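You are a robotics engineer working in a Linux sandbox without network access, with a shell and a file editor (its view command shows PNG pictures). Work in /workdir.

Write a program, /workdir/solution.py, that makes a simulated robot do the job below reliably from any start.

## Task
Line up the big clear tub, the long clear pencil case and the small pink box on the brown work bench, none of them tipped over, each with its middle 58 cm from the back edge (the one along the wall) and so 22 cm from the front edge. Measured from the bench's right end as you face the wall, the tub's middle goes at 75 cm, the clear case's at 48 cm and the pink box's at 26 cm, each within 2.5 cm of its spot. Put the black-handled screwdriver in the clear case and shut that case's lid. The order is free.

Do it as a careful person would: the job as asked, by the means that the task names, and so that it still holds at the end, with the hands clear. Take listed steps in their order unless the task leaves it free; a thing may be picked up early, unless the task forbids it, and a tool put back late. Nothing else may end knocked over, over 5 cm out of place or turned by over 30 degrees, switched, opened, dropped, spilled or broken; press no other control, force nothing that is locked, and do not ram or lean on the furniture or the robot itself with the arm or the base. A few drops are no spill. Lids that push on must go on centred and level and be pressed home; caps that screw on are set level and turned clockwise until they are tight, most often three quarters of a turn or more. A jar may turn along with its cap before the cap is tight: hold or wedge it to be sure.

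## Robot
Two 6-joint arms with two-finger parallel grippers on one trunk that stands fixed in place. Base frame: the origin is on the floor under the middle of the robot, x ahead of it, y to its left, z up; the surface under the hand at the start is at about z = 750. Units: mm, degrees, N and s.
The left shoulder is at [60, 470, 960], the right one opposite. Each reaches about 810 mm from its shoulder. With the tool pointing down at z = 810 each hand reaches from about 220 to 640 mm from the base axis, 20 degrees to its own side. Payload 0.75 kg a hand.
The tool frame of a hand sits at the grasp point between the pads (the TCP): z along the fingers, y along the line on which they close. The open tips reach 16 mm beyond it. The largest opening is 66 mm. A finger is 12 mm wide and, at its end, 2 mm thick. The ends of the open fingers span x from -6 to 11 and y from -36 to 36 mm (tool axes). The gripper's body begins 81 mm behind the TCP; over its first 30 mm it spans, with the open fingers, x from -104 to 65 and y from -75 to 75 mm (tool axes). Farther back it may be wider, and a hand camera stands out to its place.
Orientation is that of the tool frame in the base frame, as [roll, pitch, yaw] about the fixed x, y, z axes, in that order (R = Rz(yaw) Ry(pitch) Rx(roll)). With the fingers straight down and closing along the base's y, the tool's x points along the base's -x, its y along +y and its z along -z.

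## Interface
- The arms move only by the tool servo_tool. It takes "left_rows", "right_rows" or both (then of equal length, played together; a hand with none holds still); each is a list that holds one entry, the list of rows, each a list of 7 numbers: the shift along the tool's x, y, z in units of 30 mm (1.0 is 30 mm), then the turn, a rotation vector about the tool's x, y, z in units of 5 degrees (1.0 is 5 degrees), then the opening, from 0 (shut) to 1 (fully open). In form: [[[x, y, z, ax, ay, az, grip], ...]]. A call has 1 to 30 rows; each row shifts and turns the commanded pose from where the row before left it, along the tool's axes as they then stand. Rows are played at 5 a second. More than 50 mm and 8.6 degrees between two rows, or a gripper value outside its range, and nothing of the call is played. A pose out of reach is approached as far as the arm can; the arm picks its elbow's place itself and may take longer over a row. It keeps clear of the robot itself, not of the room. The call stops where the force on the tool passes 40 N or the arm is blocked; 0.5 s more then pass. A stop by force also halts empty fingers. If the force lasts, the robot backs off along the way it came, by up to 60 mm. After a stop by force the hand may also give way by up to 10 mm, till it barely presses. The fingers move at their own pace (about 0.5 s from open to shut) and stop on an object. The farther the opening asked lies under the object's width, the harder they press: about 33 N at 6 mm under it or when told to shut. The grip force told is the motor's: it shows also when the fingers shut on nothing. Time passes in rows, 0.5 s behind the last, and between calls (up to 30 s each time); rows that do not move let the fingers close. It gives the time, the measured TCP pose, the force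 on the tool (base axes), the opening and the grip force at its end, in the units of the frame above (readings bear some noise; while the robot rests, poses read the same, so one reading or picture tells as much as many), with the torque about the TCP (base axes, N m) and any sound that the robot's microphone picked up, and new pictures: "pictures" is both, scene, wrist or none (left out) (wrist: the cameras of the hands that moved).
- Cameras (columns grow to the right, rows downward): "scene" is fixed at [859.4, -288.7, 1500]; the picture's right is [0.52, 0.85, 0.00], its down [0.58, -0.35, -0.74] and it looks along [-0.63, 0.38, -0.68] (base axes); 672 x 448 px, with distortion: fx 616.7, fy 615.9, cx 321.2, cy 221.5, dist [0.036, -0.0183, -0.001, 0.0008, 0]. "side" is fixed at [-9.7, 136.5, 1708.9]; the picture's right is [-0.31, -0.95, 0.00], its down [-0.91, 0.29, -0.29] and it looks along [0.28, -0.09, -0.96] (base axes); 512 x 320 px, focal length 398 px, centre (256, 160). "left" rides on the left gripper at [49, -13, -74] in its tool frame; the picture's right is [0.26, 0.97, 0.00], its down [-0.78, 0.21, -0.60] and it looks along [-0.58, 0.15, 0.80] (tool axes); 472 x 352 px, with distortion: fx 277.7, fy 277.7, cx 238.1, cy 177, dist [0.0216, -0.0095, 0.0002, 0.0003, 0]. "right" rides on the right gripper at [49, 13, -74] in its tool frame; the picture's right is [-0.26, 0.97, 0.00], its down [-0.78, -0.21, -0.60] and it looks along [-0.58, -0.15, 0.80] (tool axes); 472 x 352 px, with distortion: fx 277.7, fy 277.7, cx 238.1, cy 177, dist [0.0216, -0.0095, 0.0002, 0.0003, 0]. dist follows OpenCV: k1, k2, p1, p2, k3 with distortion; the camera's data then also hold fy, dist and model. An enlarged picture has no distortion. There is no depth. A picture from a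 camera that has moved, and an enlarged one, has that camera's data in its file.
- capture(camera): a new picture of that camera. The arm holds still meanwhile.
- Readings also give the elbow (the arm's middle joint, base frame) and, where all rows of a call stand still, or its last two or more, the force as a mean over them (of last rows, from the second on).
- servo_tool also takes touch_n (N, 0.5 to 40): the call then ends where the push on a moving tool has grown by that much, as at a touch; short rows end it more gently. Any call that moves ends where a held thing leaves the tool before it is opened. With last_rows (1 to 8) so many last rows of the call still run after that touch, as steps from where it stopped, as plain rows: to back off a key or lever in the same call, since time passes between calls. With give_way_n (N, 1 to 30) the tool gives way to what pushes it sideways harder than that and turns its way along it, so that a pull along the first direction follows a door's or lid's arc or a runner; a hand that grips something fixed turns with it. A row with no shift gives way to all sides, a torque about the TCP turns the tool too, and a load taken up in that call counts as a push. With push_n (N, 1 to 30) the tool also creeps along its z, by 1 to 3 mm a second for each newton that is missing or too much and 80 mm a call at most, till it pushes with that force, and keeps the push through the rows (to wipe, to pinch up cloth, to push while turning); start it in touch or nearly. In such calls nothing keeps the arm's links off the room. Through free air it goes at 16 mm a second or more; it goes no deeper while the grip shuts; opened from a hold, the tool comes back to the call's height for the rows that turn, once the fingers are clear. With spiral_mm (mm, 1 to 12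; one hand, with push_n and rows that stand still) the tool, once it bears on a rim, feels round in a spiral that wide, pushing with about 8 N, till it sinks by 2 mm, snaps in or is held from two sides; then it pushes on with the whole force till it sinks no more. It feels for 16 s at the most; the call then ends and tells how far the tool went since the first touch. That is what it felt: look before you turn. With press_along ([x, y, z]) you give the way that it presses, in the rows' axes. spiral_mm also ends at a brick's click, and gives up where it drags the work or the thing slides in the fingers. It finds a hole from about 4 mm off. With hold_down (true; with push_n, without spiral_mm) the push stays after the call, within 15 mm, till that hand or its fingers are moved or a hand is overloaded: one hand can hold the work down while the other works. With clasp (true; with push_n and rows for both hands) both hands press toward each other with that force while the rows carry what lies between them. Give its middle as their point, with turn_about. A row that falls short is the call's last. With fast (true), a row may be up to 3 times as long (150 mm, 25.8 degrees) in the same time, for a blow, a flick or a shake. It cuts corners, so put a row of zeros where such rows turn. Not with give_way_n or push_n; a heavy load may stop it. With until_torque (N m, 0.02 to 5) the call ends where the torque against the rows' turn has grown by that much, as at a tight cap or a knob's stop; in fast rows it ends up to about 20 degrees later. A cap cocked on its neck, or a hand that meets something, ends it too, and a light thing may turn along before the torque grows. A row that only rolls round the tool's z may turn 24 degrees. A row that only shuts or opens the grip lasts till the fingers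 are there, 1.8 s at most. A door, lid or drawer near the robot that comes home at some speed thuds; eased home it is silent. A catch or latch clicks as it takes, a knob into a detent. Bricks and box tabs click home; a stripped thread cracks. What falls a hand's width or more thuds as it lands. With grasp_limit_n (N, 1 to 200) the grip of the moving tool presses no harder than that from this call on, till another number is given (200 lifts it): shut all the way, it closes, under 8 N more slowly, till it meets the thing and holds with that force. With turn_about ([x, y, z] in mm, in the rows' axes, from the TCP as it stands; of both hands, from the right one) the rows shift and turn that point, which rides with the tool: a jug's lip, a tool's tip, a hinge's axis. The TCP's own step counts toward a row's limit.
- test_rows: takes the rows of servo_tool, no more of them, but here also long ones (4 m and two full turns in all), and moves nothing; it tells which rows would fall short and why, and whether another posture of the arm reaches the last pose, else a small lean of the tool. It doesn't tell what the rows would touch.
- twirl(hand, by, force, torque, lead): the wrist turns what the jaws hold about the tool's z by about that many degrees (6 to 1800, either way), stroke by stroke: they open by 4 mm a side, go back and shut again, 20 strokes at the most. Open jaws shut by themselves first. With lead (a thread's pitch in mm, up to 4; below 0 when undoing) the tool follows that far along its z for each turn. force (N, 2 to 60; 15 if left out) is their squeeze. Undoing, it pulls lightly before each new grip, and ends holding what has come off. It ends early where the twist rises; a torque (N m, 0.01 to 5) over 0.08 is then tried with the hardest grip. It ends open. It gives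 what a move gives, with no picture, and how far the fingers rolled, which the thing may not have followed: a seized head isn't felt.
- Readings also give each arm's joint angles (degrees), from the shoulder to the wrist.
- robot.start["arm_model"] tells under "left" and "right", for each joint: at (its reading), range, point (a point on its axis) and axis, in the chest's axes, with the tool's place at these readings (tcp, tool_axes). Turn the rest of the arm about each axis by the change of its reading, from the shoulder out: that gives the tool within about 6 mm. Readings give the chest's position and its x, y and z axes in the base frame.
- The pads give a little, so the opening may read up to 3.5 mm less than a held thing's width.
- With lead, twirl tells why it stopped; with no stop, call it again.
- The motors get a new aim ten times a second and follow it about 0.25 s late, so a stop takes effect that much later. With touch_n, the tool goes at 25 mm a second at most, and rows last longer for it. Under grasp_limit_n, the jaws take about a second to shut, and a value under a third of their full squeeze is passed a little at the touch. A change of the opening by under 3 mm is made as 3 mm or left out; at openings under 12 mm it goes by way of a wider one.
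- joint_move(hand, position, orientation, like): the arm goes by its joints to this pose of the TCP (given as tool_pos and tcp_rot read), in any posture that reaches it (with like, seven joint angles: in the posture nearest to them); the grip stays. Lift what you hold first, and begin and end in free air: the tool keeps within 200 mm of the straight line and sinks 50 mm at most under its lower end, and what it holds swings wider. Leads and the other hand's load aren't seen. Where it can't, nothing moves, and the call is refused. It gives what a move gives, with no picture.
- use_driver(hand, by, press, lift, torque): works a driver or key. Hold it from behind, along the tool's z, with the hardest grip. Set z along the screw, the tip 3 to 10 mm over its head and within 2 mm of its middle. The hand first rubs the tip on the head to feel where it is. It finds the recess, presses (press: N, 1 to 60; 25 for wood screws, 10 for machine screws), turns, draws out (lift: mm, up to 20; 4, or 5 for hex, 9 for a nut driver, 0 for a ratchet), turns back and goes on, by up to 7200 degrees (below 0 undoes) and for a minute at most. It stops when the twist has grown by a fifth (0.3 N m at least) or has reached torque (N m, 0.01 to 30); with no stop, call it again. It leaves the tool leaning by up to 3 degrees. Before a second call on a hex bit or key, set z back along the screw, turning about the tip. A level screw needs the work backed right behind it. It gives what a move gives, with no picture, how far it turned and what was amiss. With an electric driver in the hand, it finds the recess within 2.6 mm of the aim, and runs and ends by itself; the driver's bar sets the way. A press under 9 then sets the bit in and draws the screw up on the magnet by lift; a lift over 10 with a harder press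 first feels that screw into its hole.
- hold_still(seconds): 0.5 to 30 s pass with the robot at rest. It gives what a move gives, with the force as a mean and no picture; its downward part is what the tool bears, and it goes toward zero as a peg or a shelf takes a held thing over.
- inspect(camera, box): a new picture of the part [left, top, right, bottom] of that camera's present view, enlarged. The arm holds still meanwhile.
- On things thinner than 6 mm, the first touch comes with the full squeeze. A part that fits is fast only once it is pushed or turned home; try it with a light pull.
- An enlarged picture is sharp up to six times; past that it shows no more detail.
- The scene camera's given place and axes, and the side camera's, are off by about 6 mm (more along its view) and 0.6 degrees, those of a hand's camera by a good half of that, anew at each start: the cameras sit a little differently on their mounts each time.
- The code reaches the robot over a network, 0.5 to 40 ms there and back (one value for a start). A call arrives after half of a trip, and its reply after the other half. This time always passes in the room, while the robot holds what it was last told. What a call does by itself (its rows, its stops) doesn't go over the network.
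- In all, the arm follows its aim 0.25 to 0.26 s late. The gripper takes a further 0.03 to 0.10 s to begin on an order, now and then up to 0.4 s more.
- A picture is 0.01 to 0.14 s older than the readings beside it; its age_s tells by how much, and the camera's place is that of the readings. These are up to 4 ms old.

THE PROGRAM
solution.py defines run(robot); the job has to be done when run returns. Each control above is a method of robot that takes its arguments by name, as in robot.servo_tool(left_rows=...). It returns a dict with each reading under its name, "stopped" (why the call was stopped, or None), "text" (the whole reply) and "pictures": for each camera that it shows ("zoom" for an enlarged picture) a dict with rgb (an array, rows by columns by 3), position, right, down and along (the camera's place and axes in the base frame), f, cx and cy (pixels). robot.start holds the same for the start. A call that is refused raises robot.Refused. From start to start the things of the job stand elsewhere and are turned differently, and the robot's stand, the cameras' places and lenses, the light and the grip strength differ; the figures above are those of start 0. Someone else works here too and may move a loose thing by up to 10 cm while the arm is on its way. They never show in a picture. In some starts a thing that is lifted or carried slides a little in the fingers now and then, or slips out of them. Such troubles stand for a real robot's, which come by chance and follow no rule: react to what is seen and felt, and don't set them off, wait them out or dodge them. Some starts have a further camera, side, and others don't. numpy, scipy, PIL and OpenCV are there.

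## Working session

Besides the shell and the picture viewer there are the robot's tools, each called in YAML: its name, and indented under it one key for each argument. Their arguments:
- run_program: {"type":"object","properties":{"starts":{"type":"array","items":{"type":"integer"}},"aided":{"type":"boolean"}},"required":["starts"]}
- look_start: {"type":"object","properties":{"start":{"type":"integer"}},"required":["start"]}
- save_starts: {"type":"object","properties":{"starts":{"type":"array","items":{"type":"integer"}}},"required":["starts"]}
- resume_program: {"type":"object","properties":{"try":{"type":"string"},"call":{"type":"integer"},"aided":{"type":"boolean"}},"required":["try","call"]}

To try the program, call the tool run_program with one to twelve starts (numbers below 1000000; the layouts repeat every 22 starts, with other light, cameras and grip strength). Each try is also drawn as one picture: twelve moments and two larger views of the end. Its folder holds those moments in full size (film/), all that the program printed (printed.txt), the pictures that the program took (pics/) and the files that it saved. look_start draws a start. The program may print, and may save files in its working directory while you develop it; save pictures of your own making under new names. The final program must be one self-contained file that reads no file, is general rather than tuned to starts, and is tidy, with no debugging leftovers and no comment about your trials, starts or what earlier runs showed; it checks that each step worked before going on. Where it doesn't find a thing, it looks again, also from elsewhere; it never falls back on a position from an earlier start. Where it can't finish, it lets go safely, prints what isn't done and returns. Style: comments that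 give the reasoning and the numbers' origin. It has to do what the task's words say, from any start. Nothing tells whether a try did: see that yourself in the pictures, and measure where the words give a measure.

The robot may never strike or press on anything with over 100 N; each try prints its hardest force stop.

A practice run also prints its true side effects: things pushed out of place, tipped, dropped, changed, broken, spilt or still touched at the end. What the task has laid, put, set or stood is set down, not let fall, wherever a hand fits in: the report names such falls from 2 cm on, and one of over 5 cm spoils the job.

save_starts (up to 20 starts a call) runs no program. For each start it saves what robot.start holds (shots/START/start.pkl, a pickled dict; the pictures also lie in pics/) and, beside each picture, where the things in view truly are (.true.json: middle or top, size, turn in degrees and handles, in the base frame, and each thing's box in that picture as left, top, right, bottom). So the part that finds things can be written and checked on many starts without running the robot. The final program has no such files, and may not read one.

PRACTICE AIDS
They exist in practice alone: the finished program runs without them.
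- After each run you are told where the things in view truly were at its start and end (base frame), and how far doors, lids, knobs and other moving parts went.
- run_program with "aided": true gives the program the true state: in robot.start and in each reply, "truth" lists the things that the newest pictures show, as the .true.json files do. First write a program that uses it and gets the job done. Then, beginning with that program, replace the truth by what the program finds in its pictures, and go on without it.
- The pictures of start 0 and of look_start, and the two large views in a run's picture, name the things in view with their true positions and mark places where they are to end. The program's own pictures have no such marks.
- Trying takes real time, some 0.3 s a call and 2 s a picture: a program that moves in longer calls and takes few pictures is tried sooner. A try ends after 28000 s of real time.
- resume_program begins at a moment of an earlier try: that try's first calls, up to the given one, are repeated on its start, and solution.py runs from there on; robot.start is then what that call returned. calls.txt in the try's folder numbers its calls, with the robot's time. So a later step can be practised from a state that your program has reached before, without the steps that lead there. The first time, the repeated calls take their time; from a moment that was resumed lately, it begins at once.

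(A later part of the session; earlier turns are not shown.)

```bash
cd /workdir; cmp solution.py dev/cand_032.py && echo same; wc solution.py; cat runs/032_start944070/printed.txt; ls runs/032_start944070/pics | sed -n 1,200p | tr '\n' ' '
```

```text
same
 1460  9018 74513 solution.py
Trouble: the screwdriver is not where it was
Trouble: the screwdriver is not where it was
Done.
000_left.json 000_left.png 000_right.json 000_right.png 000_scene.json 000_scene.png 000_side.json 000_side.png 003_left.json 003_left.png 006_left.json 006_left.png 009_right.json 009_right.png 011_right.json 011_right.png 015_right.json 015_right.png 018_right.json 018_right.png 023_right.json 023_right.png 026_scene.json 026_scene.png 027_side.json 027_side.png 031_left.json 031_left.png 034_left.json 034_left.png 038_right.json 038_right.png 041_right.json 041_right.png 043_right.json 043_right.png 047_left.json 047_left.png 049_left.json 049_left.png 056_right.json 056_right.png 060_right.json 060_right.png 062_right.json 062_right.png 094_right.json 094_right.png 097_scene.json 097_scene.png 098_side.json 098_side.png 103_right.json 103_right.png 107_right.json 107_right.png 110_right.json 110_right.png 136_right.json 136_right.png 139_scene.json 139_scene.png 140_side.json 140_side.png 146_left.json 146_left.png 151_left.json 151_left.png 153_left.json 153_left.png 159_left.json 159_left.png 165_left.json 165_left.png 170_left.json 170_left.png 174_left.json 174_left.png 177_left.json 177_left.png 211_left.json 211_left.png 227_right.json 227_right.png 230_right.json 230_right.png 232_scene.json 232_scene.png 233_side.json 233_side.png 236_left.json 236_left.png 239_left.json 239_left.png 241_left.json 241_left.png 250_right.json 250_right.png 288_right.json 288_right.png 291_scene.json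 291_scene.png 292_side.json 292_side.png 297_right.json 297_right.png 300_right.json 300_right.png 303_right.json 303_right.png 329_right.json 329_right.png 331_scene.json 331_scene.png 332_side.json 332_side.png 336_left.json 336_left.png 339_left.json 339_left.png 342_left.json 342_left.png 365_left.json 365_left.png 367_scene.json 367_scene.png 368_side.json 368_side.png 
```

run_program:
  starts: [7249,796678,304123,445741,553836,994513,622312,161731,808020,442073,248772]

```text
start 7249: the program ran to its end; ended at 478 s after 372 calls; force stops 0; side effects: none; picture: runs/033_start7249/film.png
truly, at the start (base frame, mm): clear pencil case middle [260.0, -130.0, 760.0], turned -90.0 degrees; work bench top [580.0, 110.0, 750.0], turned -90.0 degrees; screwdriver middle [243.0, 70.0, 758.0], turned -120.0 degrees; clear pencil case top [261.0, -130.0, 752.0], turned -90.0 degrees; clear pencil case lid middle [313.0, -130.0, 799.0], turned to 115.0 degrees (shut 0.0, open 115.0); storage tub middle [505.0, 316.0, 802.0], turned 90.0 degrees; pink box middle [246.0, -292.0, 761.0], turned -90.0 degrees; pink box lid middle [305.0, -292.0, 805.0], turned to 115.0 degrees (shut 0.0, open 115.0); plush flower middle [592.0, -149.0, 768.0]; artificial plant middle [583.0, -16.0, 781.0], turned -129.0 degrees; striped plush pig middle [684.0, -151.0, 776.0]; drive stick middle [712.0, -204.0, 787.0], turned to -0.0 degrees (shut 0.0, open 25.0)
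truly, at the end (base frame, mm): clear pencil case middle [400.0, -67.0, 760.0], turned -91.0 degrees; work bench top [580.0, 110.0, 750.0], turned -90.0 degrees; screwdriver middle [405.0, -70.0, 760.0], turned -91.0 degrees; clear pencil case top [401.0, -67.0, 752.0], turned -91.0 degrees; clear pencil case lid middle [398.0, -67.0, 776.0], turned to -0.0 degrees (shut 0.0, open 115.0); storage tub middle [402.0, 197.0, 802.0], turned 90.0 degrees; pink box middle [397.0, -291.0, 761.0], turned -90.0 degrees; pink box lid middle [455.0, -291.0, 805.0], turned to 115.0 degrees (shut 0.0, open 115.0)
truly, parts that move: clear pencil case lid turns from 0 (shut) to 115 (open) degrees: 115 at the start, -0 to 115 on the way, -0 at the end; pink box lid turns from 0 (shut) to 115 (open) degrees: 115 at the start, 115 to 115 on the way, 115 at the end; drive stick turns from 0 (shut) to 25 (open) degrees: -0 at the start, -0 to -0 on the way, -0 at the end; rear wheels turns from 0 (shut) to 360 (open) degrees: 0 at the start, 0 to 0 on the way, 0 at the end; front wheels turns from 0 (shut) to 360 (open) degrees: 0 at the start, 0 to 0 on the way, 0 at the end
Trouble: the screwdriver is not where it was
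Trouble: the right arm was stopped: stopped in row 1 (right hand): the held thing left the tool; the commanded pose is now the measured one
Trouble: the right arm was stopped: stopped in row 1 (right hand): the held thing left the tool; the commanded pose is now the measured one
Done.

start 796678: the program ran to its end; ended at 370 s after 289 calls; force stops 0; side effects: none; picture: runs/033_start796678/film.png
truly, at the start (base frame, mm): clear pencil case middle [321.0, -124.0, 760.0], turned -90.0 degrees; work bench top [630.0, 160.0, 750.0], turned -90.0 degrees; screwdriver middle [371.0, 213.0, 758.0], turned -33.0 degrees; clear pencil case top [321.0, -124.0, 752.0], turned -90.0 degrees; clear pencil case lid middle [373.0, -124.0, 799.0], turned to 115.0 degrees (shut 0.0, open 115.0); storage tub middle [580.0, 274.0, 802.0], turned -84.0 degrees; pink box middle [345.0, -329.0, 761.0], turned -90.0 degrees; pink box lid middle [403.0, -329.0, 805.0], turned to 115.0 degrees (shut 0.0, open 115.0); plush flower middle [642.0, -99.0, 768.0]; artificial plant middle [633.0, 34.0, 781.0], turned -129.0 degrees; striped plush pig middle [734.0, -101.0, 776.0]; drive stick middle [762.0, -154.0, 787.0], turned to -0.0 degrees (shut 0.0, open 25.0); radio car middle [790.0, -297.0, 777.0], turned 72.0 degrees; rear wheels middle [773.0, -346.0, 765.0], turned to 0.0 degrees (shut 0.0, open 360.0); front wheels middle [806.0, -247.0, 765.0], turned to 0.0 degrees (shut 0.0, open 360.0); remote control middle [791.0, -121.0, 761.0], turned -136.0 degrees
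truly, at the end (base frame, mm): clear pencil case middle [455.0, -14.0, 760.0], turned -91.0 degrees; work bench top [630.0, 160.0, 750.0], turned -90.0 degrees; screwdriver middle [458.0, -18.0, 760.0], turned -94.0 degrees; clear pencil case top [455.0, -14.0, 752.0], turned -91.0 degrees; clear pencil case lid middle [452.0, -14.0, 776.0], turned to -0.0 degrees (shut 0.0, open 115.0); storage tub middle [447.0, 252.0, 802.0], turned -88.0 degrees; pink box middle [451.0, -235.0, 761.0], turned -90.0 degrees; pink box lid middle [509.0, -235.0, 805.0], turned to 115.0 degrees (shut 0.0, open 115.0)
truly, parts that move: clear pencil case lid turns from 0 (shut) to 115 (open) degrees: 115 at the start, -0 to 115 on the way, -0 at the end; pink box lid turns from 0 (shut) to 115 (open) degrees: 115 at the start, 115 to 115 on the way, 115 at the end; drive stick turns from 0 (shut) to 25 (open) degrees: -0 at the start, -0 to -0 on the way, -0 at the end; rear wheels turns from 0 (shut) to 360 (open) degrees: 0 at the start, 0 to 0 on the way, 0 at the end; front wheels turns from 0 (shut) to 360 (open) degrees: 0 at the start, 0 to 0 on the way, 0 at the end
Trouble: the screwdriver is not where it was
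Done.

start 304123: the program ran to its end; ended at 485 s after 383 calls; force stops 0; side effects: none; picture: runs/033_start304123/film.png
truly, at the start (base frame, mm): clear pencil case middle [308.0, -54.0, 760.0], turned -90.0 degrees; work bench top [580.0, 160.0, 750.0], turned -90.0 degrees; screwdriver middle [344.0, 186.0, 758.0], turned 116.0 degrees; clear pencil case top [308.0, -54.0, 752.0], turned -90.0 degrees; clear pencil case lid middle [360.0, -54.0, 799.0], turned to 115.0 degrees (shut 0.0, open 115.0); storage tub middle [539.0, 320.0, 802.0], turned 2.0 degrees; pink box middle [292.0, -280.0, 761.0], turned -90.0 degrees; pink box lid middle [350.0, -280.0, 805.0], turned to 115.0 degrees (shut 0.0, open 115.0); plush flower middle [592.0, -99.0, 768.0]; artificial plant middle [583.0, 34.0, 781.0], turned -129.0 degrees; striped plush pig middle [684.0, -101.0, 776.0]; drive stick middle [712.0, -154.0, 787.0], turned to -0.0 degrees (shut 0.0, open 25.0)
truly, at the end (base frame, mm): clear pencil case middle [402.0, -20.0, 760.0], turned -91.0 degrees; work bench top [580.0, 160.0, 750.0], turned -90.0 degrees; screwdriver middle [400.0, -9.0, 760.0], turned -100.0 degrees; clear pencil case top [403.0, -20.0, 752.0], turned -91.0 degrees; clear pencil case lid middle [400.0, -20.0, 776.0], turned to -0.0 degrees (shut 0.0, open 115.0); storage tub middle [396.0, 246.0, 802.0], turned 3.0 degrees; pink box middle [400.0, -239.0, 761.0], turned -90.0 degrees; pink box lid middle [459.0, -239.0, 805.0], turned to 115.0 degrees (shut 0.0, open 115.0)
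truly, parts that move: clear pencil case lid turns from 0 (shut) to 115 (open) degrees: 115 at the start, -0 to 115 on the way, -0 at the end; pink box lid turns from 0 (shut) to 115 (open) degrees: 115 at the start, 115 to 115 on the way, 115 at the end; drive stick turns from 0 (shut) to 25 (open) degrees: -0 at the start, -0 to -0 on the way, -0 at the end; rear wheels turns from 0 (shut) to 360 (open) degrees: 0 at the start, 0 to 0 on the way, 0 at the end; front wheels turns from 0 (shut) to 360 (open) degrees: 0 at the start, 0 to 0 on the way, 0 at the end; light button slides from 0 (shut) to 3 (open) mm: -0 at the start, -0 to -0 on the way, -0 at the end
Trouble: the screwdriver is not where it was
Trouble: the fingers came down on something at the case
Trouble: the fingers came down on something at the case
solution.py:331: RuntimeWarning: Mean of empty slice.
  scores = maps.ravel()[(direction * height + row) * width + column].mean(1)
  ret = um.true_divide(
Done.

start 445741: the program ran to its end; ended at 344 s after 275 calls; force stops 0; side effects: none; picture: runs/033_start445741/film.png
truly, at the start (base frame, mm): clear pencil case middle [324.0, -114.0, 760.0], turned -90.0 degrees; work bench top [630.0, 110.0, 750.0], turned -90.0 degrees; screwdriver middle [330.0, 210.0, 758.0], turned 4.0 degrees; clear pencil case top [325.0, -114.0, 752.0], turned -90.0 degrees; clear pencil case lid middle [377.0, -114.0, 799.0], turned to 115.0 degrees (shut 0.0, open 115.0); storage tub middle [570.0, 210.0, 802.0], turned -90.0 degrees; pink box middle [329.0, -371.0, 761.0], turned -90.0 degrees; pink box lid middle [388.0, -371.0, 805.0], turned to 115.0 degrees (shut 0.0, open 115.0); plush flower middle [642.0, -149.0, 768.0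]; artificial plant middle [633.0, -16.0, 781.0], turned -129.0 degrees
truly, at the end (base frame, mm): clear pencil case middle [445.0, -76.0, 760.0], turned -91.0 degrees; work bench top [630.0, 110.0, 750.0], turned -90.0 degrees; screwdriver middle [455.0, -76.0, 760.0], turned -91.0 degrees; clear pencil case top [445.0, -76.0, 752.0], turned -91.0 degrees; clear pencil case lid middle [443.0, -76.0, 776.0], turned to -0.0 degrees (shut 0.0, open 115.0); storage tub middle [443.0, 201.0, 802.0], turned -89.0 degrees; pink box middle [444.0, -288.0, 761.0], turned -90.0 degrees; pink box lid middle [503.0, -288.0, 805.0], turned to 114.8 degrees (shut 0.0, open 115.0)
truly, parts that move: clear pencil case lid turns from 0 (shut) to 115 (open) degrees: 115 at the start, -0 to 115 on the way, -0 at the end; pink box lid turns from 0 (shut) to 115 (open) degrees: 115 at the start, 114.8 to 115 on the way, 114.8 at the end; drive stick turns from 0 (shut) to 25 (open) degrees: -0 at the start, -0 to -0 on the way, -0 at the end; rear wheels turns from 0 (shut) to 360 (open) degrees: 0 at the start, 0 to 0 on the way, 0 at the end; front wheels turns from 0 (shut) to 360 (open) degrees: 0 at the start, 0 to 0 on the way, 0 at the end; light button slides from 0 (shut) to 3 (open) mm: -0 at the start, -0 to -0 on the way, -0 at the end
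Done.

start 553836: the program ran to its end; ended at 357 s after 279 calls; force stops 0; side effects: none; picture: runs/033_start553836/film.png
truly, at the start (base frame, mm): clear pencil case middle [420.0, -30.0, 760.0], turned -90.0 degrees; work bench top [680.0, 160.0, 750.0], turned -90.0 degrees; screwdriver middle [328.0, 169.0, 758.0], turned -30.0 degrees; clear pencil case top [420.0, -30.0, 752.0], turned -90.0 degrees; clear pencil case lid middle [472.0, -30.0, 799.0], turned to 115.0 degrees (shut 0.0, open 115.0); storage tub middle [639.0, 298.0, 802.0], turned -6.0 degrees; pink box middle [411.0, -249.0, 761.0], turned -90.0 degrees; pink box lid middle [469.0, -249.0, 805.0], turned to 115.0 degrees (shut 0.0, open 115.0); plush flower middle [692.0, -99.0, 768.0]; artificial plant middle [683.0, 34.0, 781.0], turned -129.0 degrees; striped plush pig middle [784.0, -101.0, 776.0]; drive stick middle [812.0, -154.0, 787.0], turned to -0.0 degrees (shut 0.0, open 25.0)
truly, at the end (base frame, mm): clear pencil case middle [499.0, -16.0, 760.0], turned -91.0 degrees; work bench top [680.0, 160.0, 750.0], turned -90.0 degrees; screwdriver middle [499.0, -13.0, 760.0], turned -91.0 degrees; clear pencil case top [499.0, -16.0, 752.0], turned -91.0 degrees; clear pencil case lid middle [497.0, -16.0, 776.0], turned to -0.0 degrees (shut 0.0, open 115.0); storage tub middle [492.0, 240.0, 802.0], turned -3.0 degrees; pink box middle [498.0, -242.0, 761.0], turned -90.0 degrees; pink box lid middle [557.0, -242.0, 805.0], turned to 115.0 degrees (shut 0.0, open 115.0)
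truly, parts that move: clear pencil case lid turns from 0 (shut) to 115 (open) degrees: 115 at the start, -0 to 115 on the way, -0 at the end; pink box lid turns from 0 (shut) to 115 (open) degrees: 115 at the start, 115 to 115 on the way, 115 at the end; drive stick turns from 0 (shut) to 25 (open) degrees: -0 at the start, -0 to -0 on the way, -0 at the end; light button slides from 0 (shut) to 3 (open) mm: -0 at the start, -0 to -0 on the way, -0 at the end; front wheels turns from 0 (shut) to 360 (open) degrees: 0 at the start, 0 to 0 on the way, 0 at the end; rear wheels turns from 0 (shut) to 360 (open) degrees: 0 at the start, 0 to 0 on the way, 0 at the end
Done.

start 994513: the program ran to its end; ended at 614 s after 498 calls; force stops 0; side effects: none; picture: runs/033_start994513/film.png
truly, at the start (base frame, mm): clear pencil case middle [307.0, 47.0, 760.0], turned -90.0 degrees; work bench top [580.0, 160.0, 750.0], turned -90.0 degrees; screwdriver middle [239.0, 71.0, 758.0], turned -91.0 degrees; clear pencil case top [307.0, 47.0, 752.0], turned -90.0 degrees; clear pencil case lid middle [359.0, 47.0, 799.0], turned to 115.0 degrees (shut 0.0, open 115.0); storage tub middle [510.0, 291.0, 802.0], turned 4.0 degrees; pink box middle [289.0, -258.0, 761.0], turned -90.0 degrees; pink box lid middle [347.0, -258.0, 805.0], turned to 115.0 degrees (shut 0.0, open 115.0); plush flower middle [592.0, -99.0, 768.0]; artificial plant middle [583.0, 34.0, 781.0], turned -129.0 degrees; striped plush pig middle [684.0, -101.0, 776.0]; drive stick middle [712.0, -154.0, 787.0], turned to -0.0 degrees (shut 0.0, open 25.0)
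truly, at the end (base frame, mm): clear pencil case middle [406.0, -19.0, 760.0], turned -90.0 degrees; work bench top [580.0, 160.0, 750.0], turned -90.0 degrees; screwdriver middle [408.0, -20.0, 760.0], turned -93.0 degrees; clear pencil case top [406.0, -19.0, 752.0], turned -90.0 degrees; clear pencil case lid middle [404.0, -19.0, 776.0], turned to -0.0 degrees (shut 0.0, open 115.0); storage tub middle [395.0, 247.0, 802.0], turned 1.0 degrees; pink box middle [397.0, -244.0, 761.0], turned -90.0 degrees; pink box lid middle [456.0, -244.0, 805.0], turned to 115.0 degrees (shut 0.0, open 115.0)
truly, parts that move: clear pencil case lid turns from 0 (shut) to 115 (open) degrees: 115 at the start, -0 to 115 on the way, -0 at the end; pink box lid turns from 0 (shut) to 115 (open) degrees: 115 at the start, 114.6 to 115 on the way, 115 at the end; drive stick turns from 0 (shut) to 25 (open) degrees: -0 at the start, -0 to -0 on the way, -0 at the end; rear wheels turns from 0 (shut) to 360 (open) degrees: 0 at the start, 0 to 0 on the way, 0 at the end; front wheels turns from 0 (shut) to 360 (open) degrees: 0 at the start, 0 to 0 on the way, 0 at the end; light button slides from 0 (shut) to 3 (open) mm: -0 at the start, -0 to -0 on the way, -0 at the end
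Trouble: the left arm was stopped: stopped in row 3 (left hand): the held thing left the tool; the commanded pose is now the measured one
Trouble: the case is not where it was
Trouble: the right arm was stopped: stopped in row 3 (right hand): the held thing left the tool; the commanded pose is now the measured one
solution.py:331: RuntimeWarning: Mean of empty slice.
  scores = maps.ravel()[(direction * height + row) * width + column].mean(1)
  ret = um.true_divide(
Done.

start 622312: the program ran to its end; ended at 380 s after 280 calls; force stops 0; side effects: none; picture: runs/033_start622312/film.png
truly, at the start (base frame, mm): clear pencil case middle [265.0, -21.0, 760.0], turned -90.0 degrees; work bench top [580.0, 110.0, 750.0], turned -90.0 degrees; screwdriver middle [251.0, 145.0, 758.0], turned 159.0 degrees; clear pencil case top [265.0, -21.0, 752.0], turned -90.0 degrees; clear pencil case lid middle [317.0, -21.0, 799.0], turned to 115.0 degrees (shut 0.0, open 115.0); storage tub middle [510.0, 250.0, 802.0], turned 87.0 degrees; pink box middle [265.0, -288.0, 761.0], turned -90.0 degrees; pink box lid middle [323.0, -288.0, 805.0], turned to 115.0 degrees (shut 0.0, open 115.0); plush flower middle [592.0, -149.0, 768.0]; artificial plant middle [583.0, -16.0, 781.0], turned -129.0 degrees; striped plush pig middle [684.0, -151.0, 776.0]; drive stick middle [712.0, -204.0, 787.0], turned to -0.0 degrees (shut 0.0, open 25.0); remote control middle [741.0, -171.0, 761.0], turned -136.0 degrees; light button middle [754.0, -132.0, 764.0], slid to -0.0 (shut 0.0, open 3.0); plush puppy middle [740.0, -19.0, 768.0]; front wheels middle [756.0, -297.0, 765.0], turned to 0.0 degrees (shut 0.0, open 360.0)
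truly, at the end (base frame, mm): clear pencil case middle [406.0, -67.0, 760.0], turned -91.0 degrees; work bench top [580.0, 110.0, 750.0], turned -90.0 degrees; screwdriver middle [404.0, -61.0, 760.0], turned 89.0 degrees; clear pencil case top [406.0, -67.0, 752.0], turned -91.0 degrees; clear pencil case lid middle [403.0, -67.0, 776.0], turned to -0.0 degrees (shut 0.0, open 115.0); storage tub middle [394.0, 200.0, 802.0], turned 90.0 degrees; pink box middle [398.0, -288.0, 761.0], turned -90.0 degrees; pink box lid middle [456.0, -288.0, 805.0], turned to 115.0 degrees (shut 0.0, open 115.0)
truly, parts that move: clear pencil case lid turns from 0 (shut) to 115 (open) degrees: 115 at the start, -0 to 115 on the way, -0 at the end; pink box lid turns from 0 (shut) to 115 (open) degrees: 115 at the start, 115 to 115 on the way, 115 at the end; drive stick turns from 0 (shut) to 25 (open) degrees: -0 at the start, -0 to -0 on the way, -0 at the end; light button slides from 0 (shut) to 3 (open) mm: -0 at the start, -0 to -0 on the way, -0 at the end; front wheels turns from 0 (shut) to 360 (open) degrees: 0 at the start, 0 to 0 on the way, 0 at the end; rear wheels turns from 0 (shut) to 360 (open) degrees: 0 at the start, 0 to 0 on the way, 0 at the end
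Trouble: the screwdriver is not where it was
Done.

start 161731: the program ran to its end; ended at 397 s after 288 calls; force stops 0; side effects: none; picture: runs/033_start161731/film.png
truly, at the start (base frame, mm): clear pencil case middle [286.0, -55.0, 760.0], turned -90.0 degrees; work bench top [580.0, 110.0, 750.0], turned -90.0 degrees; screwdriver middle [310.0, 183.0, 758.0], turned -35.0 degrees; clear pencil case top [286.0, -55.0, 752.0], turned -90.0 degrees; clear pencil case lid middle [338.0, -55.0, 799.0], turned to 115.0 degrees (shut 0.0, open 115.0); storage tub middle [535.0, 250.0, 802.0], turned 84.0 degrees; pink box middle [277.0, -391.0, 761.0], turned -90.0 degrees; pink box lid middle [335.0, -391.0, 805.0], turned to 115.0 degrees (shut 0.0, open 115.0); plush flower middle [592.0, -149.0, 768.0]; artificial plant middle [583.0, -16.0, 781.0], turned -129.0 degrees; striped plush pig middle [684.0, -151.0, 776.0]; drive stick middle [712.0, -204.0, 787.0], turned to -0.0 degrees (shut 0.0, open 25.0); radio car middle [740.0, -347.0, 777.0], turned 72.0 degrees; rear wheels middle [723.0, -396.0, 765.0], turned to 0.0 degrees (shut 0.0, open 360.0); front wheels middle [756.0, -297.0, 765.0], turned to 0.0 degrees (shut 0.0, open 360.0); remote control middle [741.0, -171.0, 761.0], turned -136.0 degrees
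truly, at the end (base frame, mm): clear pencil case middle [401.0, -72.0, 760.0], turned -91.0 degrees; work bench top [580.0, 110.0, 750.0], turned -90.0 degrees; screwdriver middle [408.0, -66.0, 760.0], turned -91.0 degrees; clear pencil case top [402.0, -72.0, 752.0], turned -91.0 degrees; clear pencil case lid middle [399.0, -72.0, 776.0], turned to -0.0 degrees (shut 0.0, open 115.0); storage tub middle [397.0, 203.0, 802.0], turned 92.0 degrees; pink box middle [401.0, -290.0, 761.0], turned -90.0 degrees; pink box lid middle [459.0, -290.0, 805.0], turned to 115.0 degrees (shut 0.0, open 115.0)
truly, parts that move: clear pencil case lid turns from 0 (shut) to 115 (open) degrees: 115 at the start, -0 to 115 on the way, -0 at the end; pink box lid turns from 0 (shut) to 115 (open) degrees: 115 at the start, 115 to 115 on the way, 115 at the end; drive stick turns from 0 (shut) to 25 (open) degrees: -0 at the start, -0 to -0 on the way, -0 at the end; rear wheels turns from 0 (shut) to 360 (open) degrees: 0 at the start, 0 to 0 on the way, 0 at the end; front wheels turns from 0 (shut) to 360 (open) degrees: 0 at the start, 0 to 0 on the way, 0 at the end; light button slides from 0 (shut) to 3 (open) mm: -0 at the start, -0 to -0 on the way, -0 at the end
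Done.

start 808020: the program ran to its end; ended at 483 s after 385 calls; force stops 0; side effects: none; picture: runs/033_start808020/film.png
truly, at the start (base frame, mm): clear pencil case middle [299.0, -116.0, 760.0], turned -90.0 degrees; work bench top [580.0, 110.0, 750.0], turned -90.0 degrees; screwdriver middle [302.0, 187.0, 758.0], turned 151.0 degrees; clear pencil case top [299.0, -116.0, 752.0], turned -90.0 degrees; clear pencil case lid middle [351.0, -116.0, 799.0], turned to 115.0 degrees (shut 0.0, open 115.0); storage tub middle [535.0, 208.0, 802.0], turned -178.0 degrees; pink box middle [288.0, -402.0, 761.0], turned -90.0 degrees; pink box lid middle [346.0, -402.0, 805.0], turned to 115.0 degrees (shut 0.0, open 115.0); plush flower middle [592.0, -149.0, 768.0]; drive stick middle [712.0, -204.0, 787.0], turned to -0.0 degrees (shut 0.0, open 25.0); striped plush pig middle [684.0, -151.0, 776.0]; radio car middle [740.0, -347.0, 777.0], turned 72.0 degrees; rear wheels middle [723.0, -396.0, 765.0], turned to 0.0 degrees (shut 0.0, open 360.0); artificial plant middle [583.0, -16.0, 781.0], turned -129.0 degrees; front wheels middle [756.0, -297.0, 765.0], turned to 0.0 degrees (shut 0.0, open 360.0); remote control middle [741.0, -171.0, 761.0], turned -136.0 degrees
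truly, at the end (base frame, mm): clear pencil case middle [399.0, -68.0, 760.0], turned -91.0 degrees; work bench top [580.0, 110.0, 750.0], turned -90.0 degrees; screwdriver middle [400.0, -65.0, 760.0], turned 87.0 degrees; clear pencil case top [400.0, -68.0, 752.0], turned -91.0 degrees; clear pencil case lid middle [397.0, -68.0, 776.0], turned to -0.0 degrees (shut 0.0, open 115.0); storage tub middle [394.0, 197.0, 802.0], turned 180.0 degrees; pink box middle [397.0, -287.0, 761.0], turned -90.0 degrees; pink box lid middle [456.0, -287.0, 805.0], turned to 115.0 degrees (shut 0.0, open 115.0)
truly, parts that move: clear pencil case lid turns from 0 (shut) to 115 (open) degrees: 115 at the start, -0 to 115 on the way, -0 at the end; pink box lid turns from 0 (shut) to 115 (open) degrees: 115 at the start, 115 to 115 on the way, 115 at the end; drive stick turns from 0 (shut) to 25 (open) degrees: -0 at the start, -0 to -0 on the way, -0 at the end; rear wheels turns from 0 (shut) to 360 (open) degrees: 0 at the start, 0 to 0 on the way, 0 at the end; front wheels turns from 0 (shut) to 360 (open) degrees: 0 at the start, 0 to 0 on the way, 0 at the end; light button slides from 0 (shut) to 3 (open) mm: -0 at the start, -0 to -0 on the way, -0 at the end
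Trouble: the case is not where it was
Done.

start 442073: the program ran to its end; ended at 393 s after 313 calls; force stops 0; side effects: none; picture: runs/033_start442073/film.png
truly, at the start (base frame, mm): clear pencil case middle [308.0, 14.0, 760.0], turned -90.0 degrees; work bench top [580.0, 110.0, 750.0], turned -90.0 degrees; screwdriver middle [323.0, 207.0, 758.0], turned -118.0 degrees; clear pencil case top [308.0, 14.0, 752.0], turned -90.0 degrees; clear pencil case lid middle [360.0, 14.0, 799.0], turned to 115.0 degrees (shut 0.0, open 115.0); storage tub middle [520.0, 210.0, 802.0], turned -90.0 degrees; pink box middle [339.0, -287.0, 761.0], turned -90.0 degrees; pink box lid middle [398.0, -287.0, 805.0], turned to 115.0 degrees (shut 0.0, open 115.0); plush flower middle [592.0, -149.0, 768.0]; artificial plant middle [583.0, -16.0, 781.0], turned -129.0 degrees; striped plush pig middle [684.0, -151.0, 776.0]; drive stick middle [712.0, -204.0, 787.0], turned to -0.0 degrees (shut 0.0, open 25.0)
truly, at the end (base frame, mm): clear pencil case middle [399.0, -70.0, 760.0], turned -92.0 degrees; work bench top [580.0, 110.0, 750.0], turned -90.0 degrees; screwdriver middle [397.0, -73.0, 760.0], turned -91.0 degrees; clear pencil case top [399.0, -70.0, 752.0], turned -92.0 degrees; clear pencil case lid middle [397.0, -70.0, 776.0], turned to -0.0 degrees (shut 0.0, open 115.0); storage tub middle [393.0, 194.0, 802.0], turned -91.0 degrees; pink box middle [399.0, -290.0, 761.0], turned -90.0 degrees; pink box lid middle [457.0, -290.0, 805.0], turned to 115.0 degrees (shut 0.0, open 115.0)
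truly, parts that move: clear pencil case lid turns from 0 (shut) to 115 (open) degrees: 115 at the start, -0 to 115 on the way, -0 at the end; pink box lid turns from 0 (shut) to 115 (open) degrees: 115 at the start, 115 to 115 on the way, 115 at the end; drive stick turns from 0 (shut) to 25 (open) degrees: -0 at the start, -0 to -0 on the way, -0 at the end; rear wheels turns from 0 (shut) to 360 (open) degrees: 0 at the start, 0 to 0 on the way, 0 at the end; front wheels turns from 0 (shut) to 360 (open) degrees: 0 at the start, 0 to 0 on the way, 0 at the end
Trouble: the screwdriver is not in the fingers
Done.

start 248772: the program ran to its end; ended at 360 s after 282 calls; force stops 0; side effects: none; picture: runs/033_start248772/film.png
truly, at the start (base frame, mm): clear pencil case middle [322.0, -128.0, 760.0], turned -90.0 degrees; work bench top [580.0, 110.0, 750.0], turned -90.0 degrees; screwdriver middle [275.0, 211.0, 758.0], turned -127.0 degrees; clear pencil case top [322.0, -128.0, 752.0], turned -90.0 degrees; clear pencil case lid middle [374.0, -128.0, 799.0], turned to 115.0 degrees (shut 0.0, open 115.0); storage tub middle [530.0, 229.0, 802.0], turned -88.0 degrees; pink box middle [300.0, -403.0, 761.0], turned -90.0 degrees; pink box lid middle [358.0, -403.0, 805.0], turned to 115.0 degrees (shut 0.0, open 115.0); artificial plant middle [583.0, -16.0, 781.0], turned -129.0 degrees; plush flower middle [592.0, -149.0, 768.0]; striped plush pig middle [684.0, -151.0, 776.0]; drive stick middle [712.0, -204.0, 787.0], turned to -0.0 degrees (shut 0.0, open 25.0)
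truly, at the end (base frame, mm): clear pencil case middle [395.0, -69.0, 760.0], turned -92.0 degrees; work bench top [580.0, 110.0, 750.0], turned -90.0 degrees; screwdriver middle [396.0, -64.0, 760.0], turned -93.0 degrees; clear pencil case top [396.0, -69.0, 752.0], turned -92.0 degrees; clear pencil case lid middle [393.0, -69.0, 776.0], turned to -0.0 degrees (shut 0.0, open 115.0); storage tub middle [393.0, 193.0, 802.0], turned -93.0 degrees; pink box middle [398.0, -288.0, 761.0], turned -90.0 degrees; pink box lid middle [456.0, -288.0, 805.0], turned to 115.0 degrees (shut 0.0, open 115.0)
truly, parts that move: clear pencil case lid turns from 0 (shut) to 115 (open) degrees: 115 at the start, -0 to 115 on the way, -0 at the end; pink box lid turns from 0 (shut) to 115 (open) degrees: 115 at the start, 115 to 115 on the way, 115 at the end; drive stick turns from 0 (shut) to 25 (open) degrees: -0 at the start, -0 to -0 on the way, -0 at the end; rear wheels turns from 0 (shut) to 360 (open) degrees: 0 at the start, 0 to 0 on the way, 0 at the end; front wheels turns from 0 (shut) to 360 (open) degrees: 0 at the start, 0 to 0 on the way, 0 at the end; light button slides from 0 (shut) to 3 (open) mm: -0 at the start, -0 to -0 on the way, -0 at the end
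Trouble: the tub is not where it was
Done.
```

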